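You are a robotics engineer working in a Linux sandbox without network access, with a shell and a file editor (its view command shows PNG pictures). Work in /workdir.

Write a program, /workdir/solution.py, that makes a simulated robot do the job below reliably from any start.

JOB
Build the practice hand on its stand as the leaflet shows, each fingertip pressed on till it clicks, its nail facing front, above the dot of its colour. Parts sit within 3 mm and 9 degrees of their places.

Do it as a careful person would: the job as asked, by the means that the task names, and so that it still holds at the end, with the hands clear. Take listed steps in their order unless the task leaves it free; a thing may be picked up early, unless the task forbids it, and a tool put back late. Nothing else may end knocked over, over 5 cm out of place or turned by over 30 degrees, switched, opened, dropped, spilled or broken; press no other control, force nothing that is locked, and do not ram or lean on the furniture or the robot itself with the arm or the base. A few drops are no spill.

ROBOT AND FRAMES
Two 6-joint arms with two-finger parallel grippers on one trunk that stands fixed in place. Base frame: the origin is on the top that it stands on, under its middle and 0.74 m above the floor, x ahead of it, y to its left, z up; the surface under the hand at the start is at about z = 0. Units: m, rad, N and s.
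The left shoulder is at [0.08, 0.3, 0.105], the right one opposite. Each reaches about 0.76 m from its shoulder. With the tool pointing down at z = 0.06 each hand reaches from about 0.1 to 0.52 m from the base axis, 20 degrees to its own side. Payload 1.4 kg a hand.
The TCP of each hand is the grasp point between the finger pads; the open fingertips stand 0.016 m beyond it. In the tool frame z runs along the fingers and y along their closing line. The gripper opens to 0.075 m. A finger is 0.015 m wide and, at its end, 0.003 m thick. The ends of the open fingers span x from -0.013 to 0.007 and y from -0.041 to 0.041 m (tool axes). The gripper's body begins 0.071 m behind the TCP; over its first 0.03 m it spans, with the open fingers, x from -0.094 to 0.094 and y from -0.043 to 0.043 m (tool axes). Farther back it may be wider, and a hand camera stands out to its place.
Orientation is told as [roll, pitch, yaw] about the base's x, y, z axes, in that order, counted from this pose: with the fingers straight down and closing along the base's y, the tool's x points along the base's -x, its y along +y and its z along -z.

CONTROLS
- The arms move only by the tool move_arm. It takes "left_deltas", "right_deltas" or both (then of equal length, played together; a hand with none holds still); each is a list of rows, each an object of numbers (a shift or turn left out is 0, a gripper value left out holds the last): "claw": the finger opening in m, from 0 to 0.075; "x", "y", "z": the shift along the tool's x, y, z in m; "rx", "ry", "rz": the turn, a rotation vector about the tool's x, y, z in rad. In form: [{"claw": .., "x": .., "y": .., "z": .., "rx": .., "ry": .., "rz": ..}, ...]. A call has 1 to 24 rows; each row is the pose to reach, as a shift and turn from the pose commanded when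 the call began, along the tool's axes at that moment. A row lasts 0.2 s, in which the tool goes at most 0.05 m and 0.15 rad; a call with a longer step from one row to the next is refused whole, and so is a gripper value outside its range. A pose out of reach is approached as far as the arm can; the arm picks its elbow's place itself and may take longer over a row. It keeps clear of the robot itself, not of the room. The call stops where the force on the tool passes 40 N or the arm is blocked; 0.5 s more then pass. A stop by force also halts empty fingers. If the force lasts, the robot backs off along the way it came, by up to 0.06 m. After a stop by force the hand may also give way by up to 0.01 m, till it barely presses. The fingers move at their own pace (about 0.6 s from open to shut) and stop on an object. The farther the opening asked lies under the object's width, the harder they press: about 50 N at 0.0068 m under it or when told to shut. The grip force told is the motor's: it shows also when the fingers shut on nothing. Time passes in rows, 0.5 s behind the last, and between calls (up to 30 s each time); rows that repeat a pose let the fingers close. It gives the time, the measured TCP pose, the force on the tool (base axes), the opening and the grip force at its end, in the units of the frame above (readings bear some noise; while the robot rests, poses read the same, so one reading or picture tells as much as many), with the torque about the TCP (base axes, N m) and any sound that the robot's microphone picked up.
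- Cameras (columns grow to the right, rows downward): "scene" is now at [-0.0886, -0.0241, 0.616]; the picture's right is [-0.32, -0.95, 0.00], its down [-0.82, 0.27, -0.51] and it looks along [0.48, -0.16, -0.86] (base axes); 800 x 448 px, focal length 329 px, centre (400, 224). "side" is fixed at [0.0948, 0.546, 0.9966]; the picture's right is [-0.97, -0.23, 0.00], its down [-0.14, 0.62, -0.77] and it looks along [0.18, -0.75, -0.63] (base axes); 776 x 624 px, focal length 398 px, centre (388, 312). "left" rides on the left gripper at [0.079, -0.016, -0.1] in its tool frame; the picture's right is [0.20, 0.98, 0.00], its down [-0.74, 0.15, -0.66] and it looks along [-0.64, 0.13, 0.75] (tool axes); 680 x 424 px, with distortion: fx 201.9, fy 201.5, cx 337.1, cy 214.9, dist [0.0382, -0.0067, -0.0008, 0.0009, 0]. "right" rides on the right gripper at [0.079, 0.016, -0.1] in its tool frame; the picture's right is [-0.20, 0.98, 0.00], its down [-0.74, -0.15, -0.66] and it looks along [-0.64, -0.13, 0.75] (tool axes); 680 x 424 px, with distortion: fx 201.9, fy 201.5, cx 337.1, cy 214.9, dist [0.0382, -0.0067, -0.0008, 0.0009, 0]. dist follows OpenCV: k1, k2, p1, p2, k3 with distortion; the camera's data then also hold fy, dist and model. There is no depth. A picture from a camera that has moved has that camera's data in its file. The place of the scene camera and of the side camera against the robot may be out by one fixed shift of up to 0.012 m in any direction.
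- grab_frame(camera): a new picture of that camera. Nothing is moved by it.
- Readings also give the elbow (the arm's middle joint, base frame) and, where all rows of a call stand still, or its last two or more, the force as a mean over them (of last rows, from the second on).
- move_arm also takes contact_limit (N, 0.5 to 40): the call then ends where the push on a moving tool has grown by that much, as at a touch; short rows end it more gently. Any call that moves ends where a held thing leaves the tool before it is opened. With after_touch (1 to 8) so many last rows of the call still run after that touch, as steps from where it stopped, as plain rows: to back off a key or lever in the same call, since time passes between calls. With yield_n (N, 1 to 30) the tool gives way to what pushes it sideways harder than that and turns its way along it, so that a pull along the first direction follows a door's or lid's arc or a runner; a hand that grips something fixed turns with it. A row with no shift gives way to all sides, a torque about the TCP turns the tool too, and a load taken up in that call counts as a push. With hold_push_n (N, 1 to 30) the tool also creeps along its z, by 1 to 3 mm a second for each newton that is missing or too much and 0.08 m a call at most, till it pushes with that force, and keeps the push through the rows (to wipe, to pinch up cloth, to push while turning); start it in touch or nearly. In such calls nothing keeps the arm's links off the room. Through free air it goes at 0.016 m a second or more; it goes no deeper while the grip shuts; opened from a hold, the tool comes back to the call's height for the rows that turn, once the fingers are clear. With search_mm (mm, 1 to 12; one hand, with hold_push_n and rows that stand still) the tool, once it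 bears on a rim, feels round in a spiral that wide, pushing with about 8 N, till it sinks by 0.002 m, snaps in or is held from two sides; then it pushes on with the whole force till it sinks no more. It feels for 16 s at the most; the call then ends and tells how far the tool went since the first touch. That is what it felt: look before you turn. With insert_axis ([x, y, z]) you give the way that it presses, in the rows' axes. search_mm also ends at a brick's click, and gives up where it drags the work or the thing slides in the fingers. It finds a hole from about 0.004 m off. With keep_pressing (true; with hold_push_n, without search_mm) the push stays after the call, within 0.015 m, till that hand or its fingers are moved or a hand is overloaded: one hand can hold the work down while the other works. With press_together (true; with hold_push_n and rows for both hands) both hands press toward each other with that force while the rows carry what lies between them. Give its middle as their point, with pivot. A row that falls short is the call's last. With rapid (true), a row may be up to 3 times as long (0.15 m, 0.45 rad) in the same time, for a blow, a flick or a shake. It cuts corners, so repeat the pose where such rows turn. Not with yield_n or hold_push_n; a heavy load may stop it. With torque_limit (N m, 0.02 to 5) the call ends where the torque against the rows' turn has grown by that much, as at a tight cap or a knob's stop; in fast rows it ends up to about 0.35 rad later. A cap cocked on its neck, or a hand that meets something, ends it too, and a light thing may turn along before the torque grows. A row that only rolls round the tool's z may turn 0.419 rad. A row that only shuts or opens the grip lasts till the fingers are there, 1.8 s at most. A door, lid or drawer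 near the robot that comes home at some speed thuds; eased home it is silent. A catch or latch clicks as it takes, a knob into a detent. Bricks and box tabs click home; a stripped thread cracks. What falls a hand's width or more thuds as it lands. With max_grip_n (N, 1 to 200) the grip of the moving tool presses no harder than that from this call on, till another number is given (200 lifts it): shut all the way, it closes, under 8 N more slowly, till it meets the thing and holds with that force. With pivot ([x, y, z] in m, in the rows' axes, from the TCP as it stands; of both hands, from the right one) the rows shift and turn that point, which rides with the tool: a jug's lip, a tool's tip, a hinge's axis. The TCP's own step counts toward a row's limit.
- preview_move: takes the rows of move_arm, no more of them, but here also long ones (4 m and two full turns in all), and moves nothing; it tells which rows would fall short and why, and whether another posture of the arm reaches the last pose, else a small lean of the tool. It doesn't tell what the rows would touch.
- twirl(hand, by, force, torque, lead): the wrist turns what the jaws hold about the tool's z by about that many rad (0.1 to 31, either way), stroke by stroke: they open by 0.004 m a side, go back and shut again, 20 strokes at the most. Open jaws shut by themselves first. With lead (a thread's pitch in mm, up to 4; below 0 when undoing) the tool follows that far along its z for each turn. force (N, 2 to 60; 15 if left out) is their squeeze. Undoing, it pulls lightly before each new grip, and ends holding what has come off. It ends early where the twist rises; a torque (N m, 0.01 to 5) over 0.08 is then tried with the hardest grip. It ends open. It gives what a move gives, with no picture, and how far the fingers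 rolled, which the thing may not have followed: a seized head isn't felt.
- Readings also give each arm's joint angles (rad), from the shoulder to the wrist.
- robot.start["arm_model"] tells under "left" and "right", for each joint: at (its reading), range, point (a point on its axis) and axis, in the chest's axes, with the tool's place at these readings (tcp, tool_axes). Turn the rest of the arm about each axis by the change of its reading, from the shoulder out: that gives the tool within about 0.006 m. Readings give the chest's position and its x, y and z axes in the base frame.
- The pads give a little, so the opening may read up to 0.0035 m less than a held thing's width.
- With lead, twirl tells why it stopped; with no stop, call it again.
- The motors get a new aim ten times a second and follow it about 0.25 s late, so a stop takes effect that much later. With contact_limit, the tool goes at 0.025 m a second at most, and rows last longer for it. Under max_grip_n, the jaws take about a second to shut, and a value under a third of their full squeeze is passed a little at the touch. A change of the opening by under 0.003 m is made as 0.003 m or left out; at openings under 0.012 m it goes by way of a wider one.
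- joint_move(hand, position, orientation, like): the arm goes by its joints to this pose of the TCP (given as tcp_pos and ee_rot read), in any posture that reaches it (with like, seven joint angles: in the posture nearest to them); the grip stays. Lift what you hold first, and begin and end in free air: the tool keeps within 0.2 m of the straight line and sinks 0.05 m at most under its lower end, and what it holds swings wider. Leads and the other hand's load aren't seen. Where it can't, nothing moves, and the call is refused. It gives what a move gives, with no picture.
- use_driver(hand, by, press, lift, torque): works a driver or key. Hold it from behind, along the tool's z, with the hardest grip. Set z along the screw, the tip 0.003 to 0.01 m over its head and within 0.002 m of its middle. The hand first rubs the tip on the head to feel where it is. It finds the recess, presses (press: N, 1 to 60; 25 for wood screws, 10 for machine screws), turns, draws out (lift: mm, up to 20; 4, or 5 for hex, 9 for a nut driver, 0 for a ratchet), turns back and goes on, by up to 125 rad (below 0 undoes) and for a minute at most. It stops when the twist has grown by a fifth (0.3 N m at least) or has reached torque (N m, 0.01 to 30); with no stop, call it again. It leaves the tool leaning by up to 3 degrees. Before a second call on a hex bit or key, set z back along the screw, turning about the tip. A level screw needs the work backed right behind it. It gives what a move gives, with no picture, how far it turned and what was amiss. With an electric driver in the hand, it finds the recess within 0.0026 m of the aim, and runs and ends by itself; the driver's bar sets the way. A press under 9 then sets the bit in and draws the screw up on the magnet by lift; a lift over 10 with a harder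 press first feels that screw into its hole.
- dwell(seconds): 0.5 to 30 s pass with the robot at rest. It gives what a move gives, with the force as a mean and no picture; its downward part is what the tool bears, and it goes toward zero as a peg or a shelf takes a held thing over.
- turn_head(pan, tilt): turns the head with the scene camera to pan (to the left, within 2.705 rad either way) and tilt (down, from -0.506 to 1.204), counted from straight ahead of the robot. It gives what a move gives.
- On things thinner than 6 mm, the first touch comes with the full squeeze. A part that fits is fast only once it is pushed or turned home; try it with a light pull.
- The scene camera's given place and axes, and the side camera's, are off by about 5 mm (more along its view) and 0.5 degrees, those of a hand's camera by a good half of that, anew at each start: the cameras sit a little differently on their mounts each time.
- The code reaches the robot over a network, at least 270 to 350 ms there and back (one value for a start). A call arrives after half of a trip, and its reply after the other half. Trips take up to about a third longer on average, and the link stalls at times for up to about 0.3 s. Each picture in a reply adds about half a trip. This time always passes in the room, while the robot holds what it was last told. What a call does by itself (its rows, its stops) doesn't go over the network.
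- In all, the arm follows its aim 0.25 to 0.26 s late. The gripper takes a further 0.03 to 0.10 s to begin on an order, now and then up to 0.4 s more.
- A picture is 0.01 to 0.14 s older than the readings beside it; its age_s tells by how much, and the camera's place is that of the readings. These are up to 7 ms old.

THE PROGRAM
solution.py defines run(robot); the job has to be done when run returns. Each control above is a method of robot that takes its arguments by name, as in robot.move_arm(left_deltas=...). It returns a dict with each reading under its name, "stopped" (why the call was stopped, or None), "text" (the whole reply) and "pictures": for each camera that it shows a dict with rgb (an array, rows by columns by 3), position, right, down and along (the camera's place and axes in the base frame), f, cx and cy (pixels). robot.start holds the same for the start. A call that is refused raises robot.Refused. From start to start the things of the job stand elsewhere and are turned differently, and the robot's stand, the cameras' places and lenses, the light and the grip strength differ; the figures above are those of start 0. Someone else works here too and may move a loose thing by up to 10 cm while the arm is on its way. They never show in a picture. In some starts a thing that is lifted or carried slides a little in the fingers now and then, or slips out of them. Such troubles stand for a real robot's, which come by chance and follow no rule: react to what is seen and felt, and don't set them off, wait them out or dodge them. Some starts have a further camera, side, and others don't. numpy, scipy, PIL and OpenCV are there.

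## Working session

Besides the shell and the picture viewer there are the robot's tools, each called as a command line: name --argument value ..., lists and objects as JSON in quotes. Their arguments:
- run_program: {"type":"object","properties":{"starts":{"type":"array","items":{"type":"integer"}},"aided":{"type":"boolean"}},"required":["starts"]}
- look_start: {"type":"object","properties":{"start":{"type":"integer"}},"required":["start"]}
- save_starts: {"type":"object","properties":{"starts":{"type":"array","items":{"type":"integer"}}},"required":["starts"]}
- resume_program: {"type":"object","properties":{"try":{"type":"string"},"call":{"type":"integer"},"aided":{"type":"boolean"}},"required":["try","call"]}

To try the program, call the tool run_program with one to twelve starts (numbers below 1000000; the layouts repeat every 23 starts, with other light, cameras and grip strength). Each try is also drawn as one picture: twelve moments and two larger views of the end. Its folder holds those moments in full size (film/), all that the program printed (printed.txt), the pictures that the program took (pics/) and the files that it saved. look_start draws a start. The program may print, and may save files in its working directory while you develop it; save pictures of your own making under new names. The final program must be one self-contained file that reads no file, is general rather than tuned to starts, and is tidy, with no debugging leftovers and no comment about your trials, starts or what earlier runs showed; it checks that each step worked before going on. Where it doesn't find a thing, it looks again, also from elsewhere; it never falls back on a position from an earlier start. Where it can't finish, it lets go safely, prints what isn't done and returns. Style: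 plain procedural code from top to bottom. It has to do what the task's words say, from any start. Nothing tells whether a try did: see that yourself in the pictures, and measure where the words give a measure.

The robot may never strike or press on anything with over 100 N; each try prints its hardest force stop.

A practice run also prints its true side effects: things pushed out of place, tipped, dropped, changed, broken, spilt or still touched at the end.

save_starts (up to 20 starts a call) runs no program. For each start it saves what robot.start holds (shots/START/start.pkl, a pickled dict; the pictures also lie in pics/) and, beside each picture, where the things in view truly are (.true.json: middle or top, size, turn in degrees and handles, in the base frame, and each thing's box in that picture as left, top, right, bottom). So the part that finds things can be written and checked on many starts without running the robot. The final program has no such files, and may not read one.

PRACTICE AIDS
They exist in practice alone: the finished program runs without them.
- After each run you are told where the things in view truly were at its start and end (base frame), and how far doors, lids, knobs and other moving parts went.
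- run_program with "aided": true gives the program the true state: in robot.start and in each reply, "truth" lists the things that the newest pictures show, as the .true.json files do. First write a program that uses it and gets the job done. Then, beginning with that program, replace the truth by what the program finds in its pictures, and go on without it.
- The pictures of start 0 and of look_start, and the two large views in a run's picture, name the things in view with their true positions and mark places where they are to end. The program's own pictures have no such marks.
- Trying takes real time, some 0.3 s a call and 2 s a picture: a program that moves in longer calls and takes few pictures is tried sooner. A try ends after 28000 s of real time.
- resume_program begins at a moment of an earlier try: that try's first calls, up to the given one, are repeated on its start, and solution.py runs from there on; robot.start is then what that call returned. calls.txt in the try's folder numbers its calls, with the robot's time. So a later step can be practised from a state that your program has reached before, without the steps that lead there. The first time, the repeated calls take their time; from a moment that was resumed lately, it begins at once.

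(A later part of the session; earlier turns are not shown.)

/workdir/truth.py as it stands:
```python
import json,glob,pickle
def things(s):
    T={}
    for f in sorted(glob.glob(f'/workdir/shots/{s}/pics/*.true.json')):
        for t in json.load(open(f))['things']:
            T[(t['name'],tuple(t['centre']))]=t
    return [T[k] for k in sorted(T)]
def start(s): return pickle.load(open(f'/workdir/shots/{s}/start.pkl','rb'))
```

```bash
cd /workdir; cat src/f_track.py src/g_room.py
```

```text
# ---------------------------------------------------------------- what is known, and how well

OFFSETS, FOOTING, MOUNTING, DRIFT = (slice(k, k + 6) for k in range(0, 24, 6))
ARM_DOUBT = np.array([12, 6, 10, 25, 28, 36, 6, 3, 2, 3, 3, 0, 2.5, 1.5, 4, 3, 3, 3, 0.8, 0.7, 0.7, 1.5, 1.5, 1.5]) * 0.001


def doubt(place, angle, tilt=None, height=None):
    """Standard deviations of a pose, from millimetres and degrees."""
    tilt, height = angle if tilt is None else tilt, place if height is None else height
    return np.array([place * MM, place * MM, height * MM, tilt * DEG, tilt * DEG, angle * DEG])


def new_job(robot):
    job = dict(robot=robot, arms={}, things={}, room=[], random=np.random.default_rng(0), done=[])
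    for k, hand in enumerate(HANDS):
        job['arms'][hand] = dict(at=slice(24 * k, 24 * k + 24), fix=np.zeros(24), way=np.zeros(6), lag=np.array([-PLAY, PLAY]),
                                 aim=None, last_look=None, tints=[], holds=None)
    for k, name in enumerate(SHAPES):
        job['things'][name] = dict(at=slice(48 + 6 * k, 54 + 6 * k), on=None, pose=None)
    job['cov'] = np.diag(np.r_[ARM_DOUBT, ARM_DOUBT, np.zeros(6 * len(SHAPES))] ** 2)
    note(job, robot.start)
    return job


def note(job, reading):
    job['reading'] = reading
    for hand, arm in job['arms'].items():
        arm['read'] = backward(FOOT[hand], read_tool(reading, hand))
        arm['sag'] = sag(arm['read'])
        arm['gap'] = reading[hand + '_finger_gap']


def foot_of(job, hand):
    return nudged(FOOT[hand], FOOT_LEAN + job['arms'][hand]['fix'][FOOTING])


def misreading(arm):
    return arm['fix'][OFFSETS] + arm['fix'][DRIFT]


def joints_of(job, hand):
    """The angles at which the links truly stand."""
    arm = job['arms'][hand]
    return arm['read'] + arm['sag'] - BACKLASH * arm['way'] + misreading(arm)


def mount_of(job, hand):
    return nudged(MOUNT[hand], job['arms'][hand]['fix'][MOUNTING])


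def where(job, name):
    """The pose of a thing or a tool in the base frame."""
    if name is None:
        return np.eye(4)
    if name in HANDS:
        return forward(foot_of(job, name), joints_of(job, name))
    return where(job, job['things'][name]['on']) @ job['things'][name]['pose']


def slopes_of(job, name, T):
    """How pose T, which rides on a thing or a tool, is nudged by each of the unknowns."""
    slopes = np.zeros((6, len(job['cov'])))
    if name in HANDS:
        foot, own = foot_of(job, name), slopes[:, job['arms'][name]['at']]
        own[:, OFFSETS] = own[:, DRIFT] = joint_slopes(foot, joints_of(job, name), T)
        own[:, FOOTING] = swing(foot, T)
    elif name is not None:
        slopes = slopes_of(job, job['things'][name]['on'], T)
        slopes[:, job['things'][name]['at']] = swing(where(job, name), T)
    return slopes


def slopes_in_camera(job, hand, name):
    T = where(job, name)
    slopes = slopes_of(job, name, T) - slopes_of(job, hand, T)
    slopes[:, job['arms'][hand]['at']][:, MOUNTING] -= swing(where(job, hand) @ mount_of(job, hand), T)
    return slopes


def put(job, name, on, T, spread):
    """Take a thing to be at T on another one (None: in the base frame), whatever was known of it before."""
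    thing = job['things'][name]
    thing.update(on=on, pose=T)
    job['cov'][thing['at']] = job['cov'][:, thing['at']] = 0
    loosen(job, name, spread)


def loosen(job, name, spread):
    at = job['things'][name]['at']
    job['cov'][at, at] += np.diag(spread ** 2)


def hand_over(job, name, on):
    """From now on the thing rides on another one, or on a tool; it stays where it is."""
    thing, T = job['things'][name], where(job, name)
    change = np.eye(len(job['cov']))
    change[thing['at']] = slopes_of(job, name, T) - slopes_of(job, on, T)
    job['cov'] = change @ job['cov'] @ change.T
    thing.update(on=on, pose=inverse(where(job, on)) @ T)


def known(job):
    return [name for name, thing in job['things'].items() if thing['pose'] is not None]


def snapshot(job):
    return {hand: job['arms'][hand]['fix'] for hand in HANDS}, {name: job['things'][name]['pose'] for name in known(job)}


def restore(job, saved, change):
    for hand, fix in saved[0].items():
        job['arms'][hand]['fix'] = fix + change[job['arms'][hand]['at']]
    for name, T in saved[1].items():
        job['things'][name]['pose'] = nudged(T, change[job['things'][name]['at']])


def scene_in_camera(job, hand):
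    """The known things, then the hand's own gripper, each with its pose in the camera's frame."""
    tool = inverse(mount_of(job, hand))
    world = tool @ inverse(where(job, hand))
    jaws = [(JAWS[side], tool @ shift(0, side * job['arms'][hand]['gap'] / 2, 0)) for side in (-1, 1)]
    return [(SHAPES[name], world @ where(job, name)) for name in known(job)] + jaws + [(GRIPPER, tool)]


def nearest_steps(line, expected, width):
    """Of each outline point's colour steps the one that suits best near the expected place, and its weight."""
    weight = line['suit'] * np.exp(-0.5 * ((line['steps'] - expected[:, None]) / width) ** 2)
    best = weight.argmax(1)[:, None]
    return np.take_along_axis(line['steps'], best, 1)[:, 0], np.take_along_axis(weight, best, 1)[:, 0]


def trace(view, placed, k, width):
    """The outline of placed shape k with the colour steps found near it; None if too little of it shows."""
    shape, T = placed[k]
    size = shape['radius'] / max(norm(carry(T, shape['centre'])), 0.05) * view['f'][0]
    line = outline(view, placed, k, np.clip(size / 14, 1.2, 5) * (1.5 if width > 2 else 1))
    if len(line['uv']) < 8:
        return None
    line['steps'], line['suit'] = edge_profiles(view, line, int(2 * width + 2))
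    line['slopes'] = pixel_slopes(view, T, line)
    return line


def fit_round(job, view, slopes, widths, change):
    """One round of matching outlines to a picture: the new change of the unknowns, its gain and the outlines."""
    placed, order = scene_in_camera(job, view['hand']), known(job)
    lines = {name: trace(view, placed, order.index(name), width) for name, width in widths.items()}
    lines = {name: line for name, line in lines.items() if line is not None}
    if not lines:
        return change, 0 * job['cov'], lines
    A = np.vstack([slopes[name] for name in lines])
    spread, better = job['cov'] @ A.T, change
    for _ in range(3):
        firmness, pull = np.zeros((len(A), len(A))), np.zeros(len(A))
        for k, (name, line) in enumerate(lines.items()):
            J, at = line['slopes'], slice(6 * k, 6 * k + 6)
            step, weight = nearest_steps(line, J @ slopes[name] @ (better - change), widths[name])
            line['weight'], line['support'] = weight, weight.mean()
            weight = weight * ramp(weight.mean(), 0.12, 0.3) / widths[name] ** 2
            H = J.T @ (J * weight[:, None])
            blur = np.linalg.inv(np.eye(6) + H @ SHAPES[name]['blur'])
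            firmness[at, at], pull[at] = blur @ H, blur @ J.T @ (weight * step)
        gain = spread @ np.linalg.inv(np.eye(len(A)) + firmness @ A @ spread)
        better = gain @ (pull + firmness @ A @ change)
    return better, gain @ firmness @ spread.T, lines


def fit_view(job, view, names=None, tries=1):
    """Correct what is known by the outlines in a picture; gives the outlines with the support that they found."""
    hand, order = view['hand'], known(job)
    placed, slopes, spreads = scene_in_camera(job, hand), {}, {}
    for name in order if names is None else names:
        shape, T = placed[order.index(name)]
        points = carry(T, shape['bulk'][::5])
        if norm(points).min() < 0.6 and (in_picture(view, pixels(view, points)) & (points[:, 2] > 0.02)).any():
            slopes[name] = slopes_in_camera(job, hand, name)
            spread = np.sqrt(np.diag(slopes[name] @ job['cov'] @ slopes[name].T))
            spreads[name] = np.hypot(spread[:3].max(), spread[3:5].max() * shape['radius']) / max(norm(points).mean(), 0.08) * view['f'][0]
    saved, results = snapshot(job), []
    rounds = int(np.clip(2.5 + 2 * np.log(max([1, *spreads.values()])), 2, 7))
    for attempt in range(tries):
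        change = job['random'].multivariate_normal(np.zeros(len(job['cov'])), job['cov'] * (attempt > 0), method='eigh', check_valid='ignore')
        for k in range(rounds):
            restore(job, saved, change)
            widths = {name: np.clip(1.2 + 1.3 * spread, 0.8, 12) ** (1 - k / (rounds - 1)) * 0.8 ** (k / (rounds - 1)) for name, spread in spreads.items()}
            change, gained, lines = fit_round(job, view, slopes, widths, change)
        results.append((sum(line['weight'].sum() for line in lines.values()), change, gained, lines))
    _, change, gained, lines = max(results, key=lambda result: result[0])
    restore(job, saved, change)
    job['cov'] = job['cov'] - (gained + gained.T) / 2
    return lines


def take_view(job, hand):
    """A prepared picture of a hand's camera, taken with the arm at rest."""
    arm = job['arms'][hand]
    for _ in range(3):
        picture = job['robot'].grab_frame(camera=hand)['pictures'][hand]
        if norm(offset(read_tool(job['reading'], hand) @ MOUNT[hand], camera_as_told(picture))[3:]) < 0.006:
            break
        note(job, job['robot'].dwell(seconds=0.5))
    arm['tints'].append(table_tint(picture))
    kept = np.exp(-0.05 - norm(arm['read'] - arm['last_look']) / 0.4) if arm['last_look'] is not None else 0
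    drift = np.arange(len(job['cov']))[arm['at']][DRIFT]
    job['cov'][drift] *= kept
    job['cov'][:, drift] *= kept
    job['cov'][drift, drift] += (1 - kept ** 2) * ARM_DOUBT[DRIFT] ** 2
    arm['fix'] = np.r_[arm['fix'][:DRIFT.start], kept * arm['fix'][DRIFT]]
    arm['last_look'] = arm['read']
    return dict(prepare(picture, np.median(arm['tints'], 0)), hand=hand)


def look(job, hand, names=None, tries=1):
    view = take_view(job, hand)
    view['lines'] = fit_view(job, view, names, tries)
    view['camera'] = where(job, hand) @ mount_of(job, hand)
    return view


# ---------------------------------------------------------------- keeping clear of things

def jaw_balls():
    balls = []
    for z in (16, 12, 8, 3, -2, -8, -14, -21, -29, -38, -47, -56, -65):
        back, front, thin, thick = (np.interp(z, JAW[:, 0], JAW[:, k]) for k in range(1, 5))
        for t in np.linspace(0, 1, int((front - back) / (5 if z > -15 else 11)) + 2):
            balls += [(back + t * (front - back), y, z, 0) for y in (0, thin + t * (thick - thin))]
    return np.array(balls) * MM


def string_of_balls(a, b, count):
    return np.linspace(a, b, count) * MM


JAW_BALLS = jaw_balls()
BODY_BALLS = np.vstack([string_of_balls((x, -44, -79, 12), (x, 44, -79, 12), 6) for x in (-86, -66, -46, -26, -6)]
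                       + [string_of_balls((-44, 0, -110, 34), (-44, 0, -185, 34), 4), string_of_balls((-88, -25, -98, 13), (-88, 25, -98, 13), 3)])
CAMERA_BALLS = string_of_balls((-15, 0, -135, 8), (65, 16, -120, 8), 6), string_of_balls((88, 17, -113, 24), (0, 0, 0, 0), 1)
LINK_BALLS = {1: string_of_balls((0, 0, 0, 55), (0, 0, 264, 48), 7),
              2: np.vstack([string_of_balls((-55, 0, 20, 42), (-60, 0, 245, 38), 7)]),
              3: string_of_balls((-15, 0, 74, 34), (-80, 0, 74, 34), 3)}


def gripper_balls(hand, gap):
    """Balls (x, y, z, radius) that cover the gripper, in the tool's axes."""
    jaw = JAW_BALLS + [0, gap / 2, 0, 0]
    return np.vstack([jaw, jaw * [1, -1, 1, 1], BODY_BALLS, np.vstack(CAMERA_BALLS) * [1, -SIDE[hand], 1, 1]])


def balls_at(T, balls):
    places = balls[:, :3] @ np.swapaxes(T[..., :3, :3], -1, -2) + T[..., None, :3, 3]
    return np.concatenate([places, np.broadcast_to(balls[:, 3:], places.shape[:-1] + (1,))], -1)


def arm_balls(foot, q):
    frames = link_frames(foot, q)
    return np.concatenate([balls_at(frames[k], balls) for k, balls in LINK_BALLS.items()], -2)


def distance(lofts, points):
    """How far points lie outside the lofts; below zero inside."""
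    nearest = np.full(len(points), np.inf)
    x, y, z = points.T
    for rows in lofts:
        a, b, r, x0, y0 = (np.interp(z, rows[:, 0], rows[:, k]) if np.ptp(rows[:, k]) else rows[0, k] for k in range(1, 6))
        u, v = abs(x - x0) - a + r, abs(y - y0) - b + r
        side = np.hypot(np.maximum(u, 0), np.maximum(v, 0)) + np.minimum(np.maximum(u, v), 0) - r
        end = np.maximum(rows[0, 0] - z, z - rows[-1, 0])
        nearest = np.minimum(nearest, np.hypot(np.maximum(side, 0), np.maximum(end, 0)) + np.minimum(np.maximum(side, end), 0))
    return nearest


def obstacle(shape, T, margin=0.0):
    return dict(lofts=shape['lofts'], middle=carry(T, shape['centre']), radius=shape['radius'], back=inverse(T), margin=margin)


def clearance(obstacles, balls, enough=0.03):
    """For each set of balls (sets, balls, 4) the least room to the obstacles, up to what is enough."""
    room = np.full(len(balls), enough)
    middle = balls[..., :3].mean(1)
    radius = (norm(balls[..., :3] - middle[:, None]) + balls[..., 3]).max(1)
    for thing in obstacles:
        reach = thing['radius'] + thing['margin'] + enough
        near = np.flatnonzero(norm(middle - thing['middle']) < radius + reach)
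        row, column = np.nonzero(((balls[near, :, :3] - thing['middle']) ** 2).sum(-1) < (balls[near, :, 3] + reach) ** 2)
        if len(row):
            close = balls[near[row], column]
            np.minimum.at(room, near[row], distance(thing['lofts'], carry(thing['back'], close[:, :3])) - close[:, 3] - thing['margin'])
    return room


def post(x, y, low, high, radius):
    """An upright cylinder as an obstacle."""
    half = (high - low) / 2
    lofts = [loft([(-half, radius, radius, radius), (half, radius, radius, radius)])]
    return obstacle(dict(lofts=lofts, centre=np.zeros(3), radius=np.hypot(half, radius)), shift(x, y, low + half))


def rides_on(job, name, carrier):
    while name not in (carrier, None, *HANDS):
        name = job['things'][name]['on']
    return name == carrier


def surroundings(job, hand, without=()):
    """What an arm has to keep clear of."""
    other = HANDS[1 - HANDS.index(hand)]
    things = [obstacle(SHAPES[name], where(job, name)) for name in known(job) if name not in without and not rides_on(job, name, hand)]
    balls = [arm_balls(foot_of(job, other), joints_of(job, other)), balls_at(where(job, other), OTHER_HAND)]
    robot = [post(x, y, z - r, z + r, r) for x, y, z, r in np.vstack(balls)] + [post(0.06, 0.3 * SIDE[other], 0, 0.1, 0.06)]
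    return things + robot + job['room'] + CAMERA_POLE


def load_balls(name, held):
    """Points on a part that has pose `held` in the tool's axes."""
    bulk = SHAPES[name]['bulk']
    _, keep = np.unique(np.rint(bulk / 0.005), axis=0, return_index=True)
    return np.c_[carry(held, bulk[keep]), np.zeros(len(keep))]


def room_for(job, hand, q, balls, obstacles, enough=0.03):
    """The room that the arm, and the balls that ride on its tool, have at joint angles q (n, 6); -1 out of range."""
    room, read = np.full(len(q), -1.0), q - misreading(job['arms'][hand])
    fine = np.flatnonzero(np.all((read > LOWEST + 0.03) & (read < HIGHEST - 0.03), 1))
    foot, own_foot = foot_of(job, hand), [post(0.06, 0.3 * SIDE[hand], 0, 0.1, 0.06)]
    for k in range(0, len(fine), 200):
        rows = fine[k:k + 200]
        links, tool = arm_balls(foot, q[rows]), forward(foot, q[rows])
        bulky = balls_at(tool, OTHER_HAND)[:, :, None]
        itself = (norm(bulky[..., :3] - links[:, None, :7, :3]) - bulky[..., 3] - links[:, None, :7, 3]).min((1, 2))
        placed = balls_at(tool, balls)
        above_table = np.minimum(*[(b[..., 2] - b[..., 3]).min(1) for b in (placed, links)])
        room[rows] = np.min([clearance(obstacles + own_foot, placed, enough), clearance(obstacles, links, enough), itself + 0.02, above_table], 0)
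    return room


OTHER_HAND = np.array([(0, 0, -5, 45), (-40, 0, -60, 70), (-44, 0, -150, 45), (85, 0, -113, 40), (25, 0, -128, 25)]) * MM
CAMERA_POLE = [post(0, 0, 0, 0.03, 0.05)] + [post(-0.22 * z, 0, z, z + 0.1, 0.04) for z in np.arange(0, 0.6, 0.1)]
```

```bash
cd /workdir; cat src/h_move.py src/i_plan.py; cat xl.py; cat solution.py; cat dv.py
```

```text
# ---------------------------------------------------------------- moving
# A joint stays behind its aim by its friction, so each aim is set ahead by the lag last seen in that direction.

PLAY = np.array([7, 18, 18, 18, 17, 12]) * 0.001
ROW_KEYS = ('x', 'y', 'z', 'rx', 'ry', 'rz')


def send(job, hand, aims, claw=None, **options):
    """Play rows that take the arm's aim through these joint angles."""
    arm = job['arms'][hand]
    for k in range(0, len(aims), 24):
        now = forward(FOOT[hand], arm['aim'])
        rows = [dict(zip(ROW_KEYS, offset(now, T).tolist())) for T in forward(FOOT[hand], np.array(aims[k:k + 24]))]
        if claw is not None:
            rows = [dict(row, claw=float(claw)) for row in rows]
        note(job, job['robot'].move_arm(**{hand + '_deltas': rows}, **options))
        arm['aim'] = aims[k:k + 24][-1]
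        if job['reading']['stopped']:
            return False
    return True


def as_read(job, hand, q):
    return q - misreading(job['arms'][hand]) - sag(q)


def in_rows(hand, aims, stride=1.0):
    """The same way, with rows added where a step would be too long for one."""
    rows = []
    for a, b in zip(aims, aims[1:]):
        step = offset(forward(FOOT[hand], a), forward(FOOT[hand], b))
        count = int(max(norm(step[:3]) / 0.042, norm(step[3:]) / 0.13, abs(b - a).max() / 0.25) / stride) + 1
        rows += list(np.linspace(a, b, count + 1)[1:])
    return rows


def follow(job, hand, path, claw=None, rest=2, stride=1.0):
    """Take the links through these angles and let them come to rest; False if the robot stopped the move."""
    arm = job['arms'][hand]
    last, way, aims = joints_of(job, hand), arm['way'].copy(), [arm['aim']]
    ahead = arm['aim'] - arm['read']
    start = last
    for q, read in zip(path, as_read(job, hand, np.array(path))):
        turning = (abs(q - last) > 0.0008) & (np.sign(q - last) != way)
        way[turning] = np.sign(q - last)[turning]
        ahead[turning] = arm['lag'][(way > 0).astype(int), range(6)][turning]
        last = np.where(turning | (np.sign(q - last) == way), q, last)
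        aims.append(np.clip(read + BACKLASH * way + ahead, LOWEST + 0.004, HIGHEST - 0.004))
    rows = in_rows(hand, aims, stride)
    done = send(job, hand, rows + rows[-1:] * rest, claw)
    arm['way'] = way
    if done and rest:
        slid = np.flatnonzero((joints_of(job, hand) - start) * way > 0.004)
        at = (way[slid] > 0).astype(int), slid
        arm['lag'][at] += 0.7 * (np.clip((arm['aim'] - arm['read'])[slid], -0.05, 0.05) - arm['lag'][at])
    return done


def straight(job, hand, T, step=0.01):
    """Joint angles that take the tool from where it is to T in a straight line."""
    now = where(job, hand)
    way, about = T[:3, 3] - now[:3, 3], offset(now, T)[3:]
    count = int(max(norm(way) / step, norm(about) / (6 * step))) + 1
    return backward(foot_of(job, hand), np.array([pose(now[:3, :3] @ turn(about * t), now[:3, 3] + way * t) for t in np.arange(1, count + 1) / count]))


def take_aim(job, hand):
    """Set the arm's aim to where the arm is, so that it is known again."""
    reading = job['reading']
    job['arms'][hand]['aim'] = job['arms'][hand]['read']
    note(job, job['robot'].joint_move(hand=hand, position=list(reading[hand + '_tcp_pos']), orientation=list(reading[hand + '_ee_rot'])))


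# ---------------------------------------------------------------- finding ways

JOINT_REACH = np.array([0.45, 0.45, 0.4, 0.27, 0.2, 0.14])


def carried_balls(job, hand, gap):
    held = job['arms'][hand]['holds']
    balls = gripper_balls(hand, gap)
    return balls if held is None else np.vstack([balls, load_balls(held, job['things'][held]['pose'])])


def between(a, b, step=0.012):
    return np.linspace(a, b, int(norm((b - a) * JOINT_REACH) / step) + 2)


def find_way(job, hand, goal, gap):
    """Corners (joint angles) of a free way from where the arm is to the goal; None if none is found."""
    foot, random = foot_of(job, hand), job['random']
    balls, obstacles = carried_balls(job, hand, gap), surroundings(job, hand)
    misread = misreading(job['arms'][hand])
    ends = np.array([np.clip(joints_of(job, hand), LOWEST + misread + 0.031, HIGHEST + misread - 0.031), goal])
    slack = room_for(job, hand, ends, balls, obstacles)
    slack = np.minimum(0.7 * slack, slack - 0.001)

    def is_free(q):
        need = (slack + 0.2 * norm((q[:, None] - ends) * JOINT_REACH)).min(1)
        return room_for(job, hand, q, balls, obstacles) >= np.minimum(need, 0.025)

    if is_free(between(*ends)).all():
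        return list(ends)
    tools = forward(foot, ends)
    nodes = [backward(foot, np.array([moved(T, d * way) for T in tools for way in (EZ, -T[:3, 2]) for d in (0.03, 0.06, 0.12)]))]
    for count in (150, 500):
        share = random.uniform(-0.3, 1.3, (count, 1)).clip(0, 1)
        nodes.append(ends[0] + share * (goal - ends[0]) + random.uniform(0.15, 1, (count, 1)) * random.normal([0, -0.2, -0.2, -0.2, 0, 0], 0.45, (count, 6)))
        q = np.vstack(nodes)
        q = q[~np.isnan(q).any(1)]
        q = np.vstack([ends, q[is_free(q)]])
        length, checked = norm((q[:, None] - q) * JOINT_REACH) ** 1.2 + 0.04, set()
        for _ in range(count * 2):
            cost, before = dijkstra(length, indices=0, return_predecessors=True)
            if np.isinf(cost[1]):
                break
            chain = [1]
            while chain[0] != 0:
                chain.insert(0, before[chain[0]])
            for a, b in zip(chain, chain[1:]):
                if (a, b) not in checked and not is_free(between(q[a], q[b])).all():
                    length[a, b] = length[b, a] = 0
                    break
                checked.add((a, b))
            else:
                return list(q[chain])
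    return None


def travel(job, hand, goal, claw=None):
    """Take the arm to the goal (joint angles) through free air; False if it didn't get there."""
    corners = find_way(job, hand, goal, max(job['arms'][hand]['gap'], claw or 0))
    if corners is None:
        return False
    path = [q for a, b in zip(corners, corners[1:]) for q in [*between(a, b, 0.045)[1:], b]]
    return follow(job, hand, path, claw)


# ---------------------------------------------------------------- choosing grips

def half_width(name, z, around):
    """Half the width of a part's body at height z (mm), along a line turned from front-to-back."""
    rows = SHAPES[name]['lofts'][0] / MM
    a, b, r = (np.interp(z, rows[:, 0], rows[:, k]) for k in (1, 2, 3))
    return (a - r) * abs(np.sin(around * DEG)) + (b - r) * abs(np.cos(around * DEG)) + r


def grip_spots(name):
    """Where a part can be held: height (mm), turn of the closing line from front-to-back (degrees), depth in the jaws (mm), cost."""
    if name == 'wrist':
        return [(z, around, depth, around / 90) for z in (32, 22) for around in (0, 90) for depth in (1, 8)]
    if name == 'palm':
        return [(z, 0, depth, cost) for z, cost in ((72, 0), (56, 0.1), (40, 0.4)) for depth in (1, 8)]
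    if name in FINGERS:
        spots = [(FINGERS[name][0] - 7, 9, 0.3), (FINGERS[name][0] - 13, 6, 0.1), (0.6 * FINGERS[name][0], 2, 0)]
    else:
        spots = [(11, 7, 0), (14, 10, 0.2)]
    return [(z, around, depth, cost + 0.5 * abs(np.sin(2 * around * DEG))) for z, depth, cost in spots for around in range(-75, 91, 15)]


def grips_on(name):
    """Tool poses in a part's axes that hold it, with the width between the jaws and a cost for each."""
    tools, widths, costs = [], [], []
    for z, around, depth, cost in grip_spots(name):
        for half_turn in (0, 180):
            for tilt in (*range(-120, -20, 10), *range(-20, 61, 5), *range(70, 121, 10)):
                tools.append(shift(0, 0, z * MM) @ spin(EZ, (around + half_turn) * DEG) @ spin(EY, -tilt * DEG)
                             @ pose(POINTING_DOWN) @ shift((0.5 + 0.2 * depth) * MM, 0, -depth * MM))
                widths.append(round(4 * half_width(name, z, around)) / 2 * MM)
                costs.append(cost + ((tilt - 10) / 60) ** 2)
    grips = dict(tool=np.array(tools), width=np.array(widths), cost=np.array(costs))
    fits = np.zeros(len(tools), bool)
    for width in np.unique(widths):
        balls = balls_at(grips['tool'][grips['width'] == width], gripper_balls('left', width + 0.008))
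        fits[grips['width'] == width] = clearance([obstacle(SHAPES[name], np.eye(4))], balls, 0.01) > 0.0015
    return {key: value[fits] for key, value in grips.items()}


BACK_OFF = 0.022


def peg_length(name):
    return 0.007 if name in TIPS else 0.012 if name in FINGERS else 0.016


def grip_room(job, hand, grips, at, way_out, slack, obstacles):
    """The room that each grip leaves with the part at pose `at`: coming with open jaws, and leaving with it along way_out."""
    foot, tools = foot_of(job, hand), at @ grips['tool']
    stages = [(tools, slack), (tools @ shift(0, 0, -BACK_OFF), slack), (shift(*way_out) @ tools, -0.001), (tools @ shift(0, 0, -BACK_OFF / 2), slack)]
    angles = [backward(foot, T) for T, _ in stages]
    read = np.array(angles) - misreading(job['arms'][hand])
    ease = np.minimum(read - LOWEST, HIGHEST - read).min((0, 2))
    room = np.where(ease > 0.04, 0.012, -1.0)
    for q, (_, opening) in zip(angles, stages):
        for width in np.unique(grips['width']):
            rows = np.flatnonzero((room > 0) & (grips['width'] == width))
            room[rows] = np.minimum(room[rows], room_for(job, hand, q[rows], gripper_balls(hand, width + 2 * opening), obstacles, 0.012))
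    return room, np.nan_to_num(ease), angles[0]
"experiment helpers"
import sys; sys.path.insert(0,'/workdir')
exec(open('/workdir/dv.py').read())
import truth as TR, copy
NV=[0]; CALLS=[0]
class Spy:
    def __init__(s,r): s.r=r; s.start=r.start; s.Refused=r.Refused; s.lastpic=None
    def __getattr__(s,k):
        f=getattr(s.r,k)
        def g(**a):
            CALLS[0]+=1; r=f(**a)
            if k=='grab_frame': s.lastpic=r['pictures'][a['camera']]; s.truth=r.get('truth')
            else:
                extra=[l for l in r['text'].split('\n') if l and not l.startswith(('left_','right_','chest','clock','head','right joints allow','left joints allow'))]
                if extra or r['stopped']: print('   ! call',CALLS[0],k,r['stopped'],extra)
            return r
        return g
_look=look
def state(job): return copy.deepcopy({k:v for k,v in job.items() if k not in('robot','reading')})
def look(job,hand,names=None,tries=1,tag=''):
    b=snapshot(job); before={n:inverse(where(job,hand)@mount_of(job,hand))@where(job,n) for n in known(job)}
    v=_look(job,hand,names,tries); NV[0]+=1; os.makedirs('views',exist_ok=True)
    held=job['arms'][hand]['holds']
    print('  look',NV[0],tag,' '.join('%s %.2f'%(n[:6],x['support']) for n,x in v['lines'].items() if len(x['uv'])>25),'' if held is None else (offset(before[held],inverse(v['camera'])@where(job,held))*1e3).round(1))
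    cv2.imwrite('views/%03d.jpg'%NV[0],draw(v,v['lines'],3,(200,70,280,220),'%d %s'%(NV[0],tag)))
    pickle.dump(dict(pic=job['robot'].lastpic,state=state(job),hand=hand,tag=tag),open('views/%03d.pkl'%NV[0],'wb'))
    return v
def checkpoint(job,name):
    pickle.dump(state(job),open(f'cp_{name}.pkl','wb')); print('CHECKPOINT',name,'call',CALLS[0])
def resume(robot,path):
    job=pickle.load(open(path,'rb')); job['robot']=Spy(robot); note(job,robot.start if 'right_tcp_pos' in robot.start else robot.dwell(seconds=.5)); return job
def leaflet_obstacle(s):
    t=[t for t in TR.things(s%23) if 'leaflet' in t['name']]
    c,yaw=(t[0]['centre'],t[0]['yaw']) if t else ([.52,0,0],-90)
    return obstacle(dict(lofts=[loft([(0,210,97,1,0,0),(265,210,12,1,0,85)])*MM],centre=np.array([0,0,.1]),radius=.29),pose(turn(EZ*yaw*DEG),[c[0],c[1],0]),.01)
def desc(G): return 'z%.0f t%.0f p%.0f'%((G@shift(0,0,.007))[2,3]*1e3,np.degrees(np.arctan2(-G[2,0],-G[2,2])),np.degrees(np.arctan2(-G[0,1],G[1,1])))
def F(job,h):
    r=job['reading']; return np.array(r.get(h+'_mean force',r[h+'_wrist_force']))
def err(job,h,T): 
    W=where(job,h); return (np.r_[W[:3,3]-T[:3,3],turn_vector(W[:3,:3]@T[:3,:3].T)]*1e3).round(1)
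def choose(job,h,n):
    g=grips_on(n); ob=surroundings(job,h,[n]); up=EZ*(peg_length(n)+.006); on,S=SEATS[n]; best=None
    r1,e1,q1=grip_room(job,h,g,where(job,n),up,.005,ob)
    for flip in([0,np.pi] if n not in TIPS and n!='palm' else [0]):
        r2,e2,q2=grip_room(job,h,g,where(job,on)@S@spin(EZ,flip),up,.0012,ob)
        c=np.where((r1>.002)&(r2>.0005),g['cost']+.002/np.maximum(r2,1e-4)+.002/np.maximum(r1,1e-4)+.03/np.maximum(np.minimum(e1,e2),.01),99); k=c.argmin()
        if best is None or c[k]<best[0]: best=(c[k],g['tool'][k],g['width'][k],S@spin(EZ,flip))
    print('grip',n,'cost %.2f'%best[0],desc(best[1]),best[2])
    return best if best[0]<99 else None
def reach(job,h,T,claw=None,tag='',n=2,tol=.0006):
    for i in range(n):
        follow(job,h,straight(job,h,T,.006),claw); e=err(job,h,T); print('   reach',tag,e,'F',F(job,h))
        if norm(e[:3])<tol*1e3: break
def pick(job,h,n,G,width,force=None):
    arm=job['arms'][h]; claw=min(width+.012,.075)
    assert travel(job,h,backward(foot_of(job,h),where(job,n)@G@shift(0,0,-BACK_OFF)),claw)
    look(job,h,tag='before '+n); reach(job,h,where(job,n)@G@shift(0,0,-BACK_OFF*.6),claw,'pre',1); look(job,h,tag='near')
    reach(job,h,where(job,n)@G,claw,'grip'); look(job,h,tag='open')
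    send(job,h,[arm['aim']]*2,0.0,**({'max_grip_n':force} if force else {})); print('   shut',arm['gap'],width,job['reading'][h+'_grasp_force'],err(job,h,where(job,n)@G),F(job,h))
    hand_over(job,n,h); arm['holds']=n; loosen(job,n,doubt(1,2)); look(job,h,tag='shut')
    T=where(job,h)
    for d in(.004,peg_length(n)+.012):
        follow(job,h,straight(job,h,moved(T,d*EZ),.004)); print('   lift',d,err(job,h,moved(T,d*EZ)),F(job,h),arm['gap'])
    loosen(job,n,doubt(.7,2)); look(job,h,tag='lifted'); print('   G',(offset(inverse(G),job['things'][n]['pose'])*1e3).round(1))
def seat_err(job,n,S):
    D=inverse(where(job,SEATS[n][0])@S)@where(job,n)@shift(0,0,-peg_length(n)*(n not in TIPS)); return (np.r_[D[:3,3],turn_vector(D[:3,:3])]*1e3).round(1)
def tool_for(job,n,S,up): return where(job,SEATS[n][0])@S@shift(0,0,up)@inverse(job['things'][n]['pose'])
def above(job,h,n,S):
    L=peg_length(n)
    assert travel(job,h,backward(foot_of(job,h),tool_for(job,n,S,L+.012)))
    for up in(.008,.005,.0025):
        loosen(job,n,doubt(.2,.5)); look(job,h,tag='above'); print('   seat',seat_err(job,n,S)); reach(job,h,tool_for(job,n,S,L+up),None,'above',1)
    look(job,h,tag='at rim'); print('   seat',seat_err(job,n,S))
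def begin(robot,s,h='right'):
    job=new_job(Spy(robot)); seed_truth(job,TR.things(s%23)); job['room']=[leaflet_obstacle(s)]
    for k in HANDS: take_aim(job,k)
    travel(job,'left',np.array([1.0,-.7,1.5,1.2,0,0]))
    for i,q in enumerate([[-.5,-.1,1.6,1.4,.6,-1.6],[.6,-.2,1.7,1.4,.6,-1.6],[.3,-.3,1.9,1.4,0,0],[.6,-.2,1.7,1.4,-.6,1.6]]):
        assert travel(job,h,np.array(q,float)); look(job,h,tries=5 if i==0 else 1,tag='survey')
    return job
exec(open('/workdir/xl.py').read())
def run(robot):
    s=19; h='right'; job=begin(robot,s); arm=job['arms'][h]
    n='wrist'; c,G,w,S=choose(job,h,n); pick(job,h,n,G,w); above(job,h,n,S); job['S']=S; checkpoint(job,'wrist')
    T=tool_for(job,n,S,0)
    for up in(14,10,6,2,0,-2,-4,-6,-8,-10,-13,-16):
        q=backward(foot_of(job,h),moved(T,up*MM*EZ)); read=as_read(job,h,q)
        way=np.sign(q-backward(foot_of(job,h),moved(T,(up+4)*MM*EZ)))
        ok=send(job,h,[read+arm['lag'][(way>0).astype(int),range(6)]]*3); print('push',up,seat_err(job,n,S),F(job,h),job['reading'][h+'_torque'],arm['gap'])
        if not ok: break
        if up in(6,-4,-16): loosen(job,n,doubt(.5,1)); look(job,h,tag='push'); print('   seat',seat_err(job,n,S))
"dev loader: execs src pieces + drawing helpers"
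import glob,pickle,sys,time,json,os
for _f in sorted(glob.glob('/workdir/src/*.py')): exec(compile(open(_f).read(),_f,'exec'))
np.set_printoptions(precision=3,suppress=True,linewidth=220)
def draw(view,lines,z=2,crop=None,txt=None):
    im=(np.clip(view['rgb'][:,:,::-1]*.85,0,1)**.8*255).astype(np.uint8)
    x0=y0=0
    if crop is not None:
        x0,y0,w,h=[int(c) for c in crop]; x0=int(np.clip(x0,0,im.shape[1]-w)); y0=int(np.clip(y0,0,im.shape[0]-h)); im=im[y0:y0+h,x0:x0+w]
    im=cv2.resize(im,None,fx=z,fy=z,interpolation=cv2.INTER_CUBIC)
    for l in (lines.values() if isinstance(lines,dict) else lines):
        for i,uv in enumerate(l['uv']):
            c=(0,220,0) if 'weight' not in l or l['weight'][i]>.2 else (0,0,255)
            p=((uv-[x0,y0]+0.5)*z-0.5)
            if z>=2.5: cv2.circle(im,(int(p[0]*16),int(p[1]*16)),12,c,-1,cv2.LINE_AA,4)
            else: cv2.circle(im,(int(round(p[0])),int(round(p[1]))),0,c,-1)
    if txt is not None: cv2.putText(im,str(txt),(5,20),0,0.55,(0,0,255),2)
    return im
def tile(ims,n,path):
    ims=list(ims)
    while len(ims)%n: ims.append(ims[0]*0)
    cv2.imwrite(path,np.vstack([np.hstack(ims[i:i+n]) for i in range(0,len(ims),n)]))
TN={'hand stand':'stand','practice little finger':'little finger','practice finger':'finger','practice long finger':'long finger','practice thumb':'thumb','wrist piece':'wrist','palm piece':'palm','finger holder':'finger holder','palm holder':'palm holder',**{c+' fingertip':c+' tip' for c in('red','pink','yellow','teal','blue')}}
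def true_poses(things):
    "upright things only are right"
    out={}
    for t in things:
        n=TN.get(t['name'])
        if n is None: continue
        c=np.array(t['centre']); R=turn(EZ*t['yaw']*DEG)
        z=PLATES[n]*MM if n in PLATES else t['foot_top_z'][0]+(0 if n in TIPS else .016 if n in('wrist','palm') else .012)
        T=pose(R,[c[0],c[1],z])
        if n=='palm': T=T@shift(-0.0135,0,0)
        if n=='finger': out.setdefault('_f',[]).append(T)
        elif t['tilt']<12: out[n]=T
    if 'finger holder' in out:
        for T in out.get('_f',[]): out['index finger' if (inverse(out['finger holder'])@T)[0,3]<0 else 'ring finger']=T
    out.pop('_f',0)
    return out
def seed_truth(job,things,spread=1.):
    TP=true_poses(things)
    for n in PLATES: put(job,n,None,TP[n],doubt(spread,spread/2,0.05,0.1))
    for n,T in TP.items():
        if n in PLATES: continue
        on,S=STORES[n]
        if norm((TP[on]@S)[:3,3]-T[:3,3])<.004: put(job,n,on,S,doubt(.4,1.5,.7,.2))
        else: put(job,n,None,T,doubt(1.5,3,5 if n=='wrist' else 1,1))
```

```bash
cd /workdir; cat runs/008_start19/printed.txt; ls runs/008_start19 runs/008_start19/film; cat truth.py
```

```text
  look 1 survey finger 0.78 long f 0.67 ring f 0.64 little 0.63 red ti 0.73 pink t 0.63 
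  look 2 survey stand 0.92 finger 0.87 thumb 0.69 index  0.55 little 0.57 red ti 0.49 pink t 0.59 yellow 0.57 blue t 0.54 
  look 3 survey stand 0.91 finger 0.92 palm h 0.99 palm 0.80 thumb 0.65 index  0.72 long f 0.73 ring f 0.72 little 0.65 red ti 0.78 pink t 0.73 yellow 0.79 blue t 0.76 
  look 4 survey stand 0.69 palm h 0.80 wrist 0.75 palm 0.81 
grip wrist cost 0.40 z22 t15 p180 0.038
  look 5 before wrist palm h 0.69 wrist 0.68 palm 0.55 
   reach pre [-0.5 -2.9  0.9 -8.7  3.6  1.1] F [-0.61  0.22  2.81]
  look 6 near palm h 0.73 wrist 0.73 palm 0.55 
   reach grip [ 1.1 -0.   1.8  3.  -6.  -8.7] F [ 0.98 -0.18  3.12]
   reach grip [ 0.3 -0.1 -1.2 -2.5 -1.3 -1.5] F [ 0.2  -0.91  3.05]
  look 7 open palm h 0.64 wrist 0.76 palm 0.56 
   shut 0.038 0.038 57.6 [ 0.6 -0.9 -1.  -2.5  1.2  0.4] [0.74 0.47 4.46]
  look 8 shut palm h 0.66 wrist 0.67 palm 0.53 [-0.4  0.7  0.1  6.1  2.   4.1]
   lift 0.004 [ 0.6  0.8 -1.3  1.7 -1.3 -0.2] [-0.95 -3.37 -4.4 ] 0.038
   lift 0.028 [ 0.3  0.5 -3.3 -2.1  0.6  2. ] [ 0.27 -1.89 -4.59] 0.0378
  look 9 lifted palm h 0.68 wrist 0.70 palm 0.48 [ 0.2 -0.1  0.1 -0.5 -0.8  1.3]
   G [-1.1 -0.1  1.1  6.3  3.7  5. ]
  look 10 above stand 0.95 finger 0.85 wrist 0.67 thumb 0.68 red ti 0.41 pink t 0.34 yellow 0.76 blue t 0.29 [ 0.1  0.1 -0.   1.4 -0.4 -4.4]
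   seat [ 2.   2.2 11.4  5.8 -4.9 -2. ]
   reach above [-1.3  0.  -4.1 -4.9 14.4  2.5] F [-0.78  1.19  2.33]
  look 11 above stand 0.94 finger 0.83 wrist 0.68 thumb 0.74 red ti 0.41 pink t 0.38 yellow 0.72 blue t 0.30 [ 0.   0.  -0.   0.3 -0.2 -4.1]
   seat [ 1.2  1.8  4.  14.4 -8.4 -3.8]
   reach above [-0.7  0.3  1.3  1.3  5.6  1.3] F [3.94 3.25 1.01]
  look 12 above stand 0.92 finger 0.85 wrist 0.67 thumb 0.70 red ti 0.42 pink t 0.42 yellow 0.71 blue t 0.32 [ 0.   0.  -0.   0.1 -0.6 -1.4]
   seat [ 0.4  0.5  6.2  3.4 -3.8 -1.2]
   reach above [ 0.6 -0.4  0.4 -0.9 -6.8  0.2] F [4.55 1.15 1.51]
  look 13 at rim stand 0.93 finger 0.88 wrist 0.68 thumb 0.71 red ti 0.40 pink t 0.31 yellow 0.77 blue t 0.27 [ 0.  -0.  -0.   0.   0.1  0.3]
   seat [-0.6 -0.5  3.  -4.3  4.6  1.6]
CHECKPOINT wrist call 33
push 14 [ 0.3  0.5 -2.1  5.6 -1.8 -1.8] [ 0.41 -0.99  2.09] [0.04, 0.15, 0.08] 0.0378
push 10 [ 0.2  0.4 -3.   5.6 -1.8 -1.8] [ 0.04 -0.89  6.38] [-0.01, 0.14, 0.05] 0.0378
push 6 [ 0.2  0.4 -3.2  5.6 -1.8 -1.8] [ 0.7  -0.9  10.71] [0.0, 0.11, 0.04] 0.0378
  look 14 push stand 0.95 finger 0.84 wrist 0.68 thumb 0.79 red ti 0.35 pink t 0.32 yellow 0.72 blue t 0.29 [-0.   0.  -0.   0.3  0.3 -0.8]
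   seat [-0.1  0.2 -3.   5.7 -0.5 -2. ]
push 2 [-0.2  0.4 -3.2  5.9  1.5 -1.9] [ 1.05 -0.7  15.07] [-0.03, 0.12, 0.04] 0.0378
push 0 [-0.5  0.4 -3.5  4.1  3.6 -1.5] [ 0.28 -0.54 17.13] [0.0, 0.13, 0.01] 0.0378
push -2 [ -0.5   0.8 -16.7   6.8   3.5  -6.1] [ 1.02 -0.87  4.2 ] [-0.08, 0.11, 0.07] 0.0378
push -4 [ -0.7   0.8 -16.8   6.8   3.5  -6.1] [-0.12 -0.39  6.65] [-0.16, 0.11, 0.04] 0.0378
  look 15 push stand 0.96 finger 0.89 wrist 0.64 thumb 0.81 red ti 0.31 pink t 0.33 yellow 0.75 blue t 0.22 [ 0.7 -0.   0.3  4.9  3.6 -2.9]
   seat [  0.    0.8 -16.4  11.8   6.7  -8.6]
push -6 [ -0.    0.9 -16.6  11.8   6.7  -8.6] [-0.14 -0.37  8.88] [-0.21, 0.23, 0.0] 0.0378
push -8 [ -0.    0.9 -16.7  11.8   6.7  -8.6] [-0.04 -0.1  11.03] [-0.2, 0.29, 0.0] 0.0378
push -10 [ -0.1   0.8 -16.7  11.8   6.7  -8.6] [ 0.21  0.02 13.12] [-0.21, 0.41, 0.0] 0.0378
push -13 [  0.1   0.7 -16.8  11.8   6.8  -8.6] [ 1.38 -0.06 16.4 ] [-0.2, 0.47, -0.01] 0.0378
push -16 [  0.1   0.7 -17.   11.9   8.8  -8.6] [ 1.16 -0.44 18.9 ] [-0.29, 0.49, 0.04] 0.0378
  look 16 push stand 0.93 finger 0.89 wrist 0.63 thumb 0.75 red ti 0.36 pink t 0.34 yellow 0.73 blue t 0.19 [ 0.7 -0.   0.3  0.8  1.1 -4.3]
   seat [  0.7   0.6 -16.5  12.3  10.2 -12.6]
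runs/008_start19:
calls.txt
cp_wrist.pkl
film
film.png
pics
printed.txt
solution.py
views

runs/008_start19/film:
00_0s.png
01_7s.png
02_17s.png
03_23s.png
04_28s.png
05_42s.png
06_47s.png
07_62s.png
08_68s.png
09_73s.png
10_84s.png
11_85s.png
import json,glob,pickle
def things(s):
    T={}
    for f in sorted(glob.glob(f'/workdir/shots/{s}/pics/*.true.json')):
        for t in json.load(open(f))['things']:
            T[(t['name'],tuple(t['centre']))]=t
    return [T[k] for k in sorted(T)]
def start(s): return pickle.load(open(f'/workdir/shots/{s}/start.pkl','rb'))
```

View /workdir/start0/pics/000_scene.png

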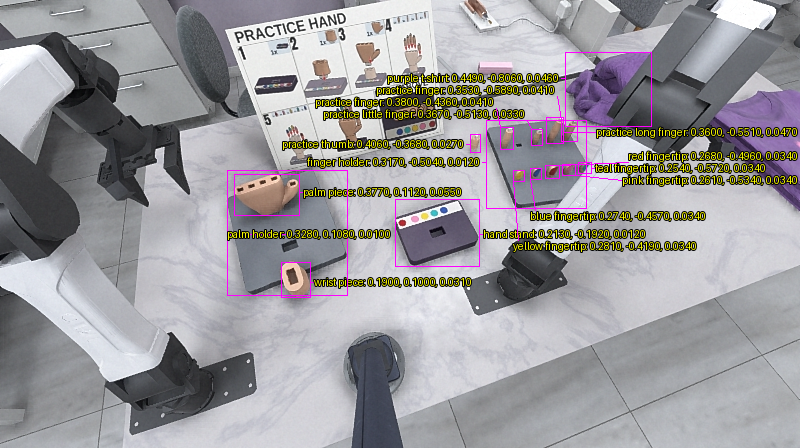

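View /workdir/runs/008_start19/film.png

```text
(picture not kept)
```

```bash
cd /workdir; cat > tl.py <<'E'
import sys,cv2,numpy as np
d=sys.argv[1]; ids=[int(a) for a in sys.argv[2:]]
ims=[cv2.imread(f'{d}/views/{i:03d}.jpg') for i in ids]
n=2 if len(ims)<=4 else 3
while len(ims)%n: ims.append(ims[0]*0)
im=np.vstack([np.hstack(ims[i:i+n]) for i in range(0,len(ims),n)])
if im.shape[1]>1700: im=cv2.resize(im,None,fx=1700/im.shape[1],fy=1700/im.shape[1],interpolation=cv2.INTER_AREA)
cv2.imwrite('/workdir/v/t.jpg',im)
E
python3 tl.py runs/008_start19 7 9 13 16
```

```text
(no output)
```

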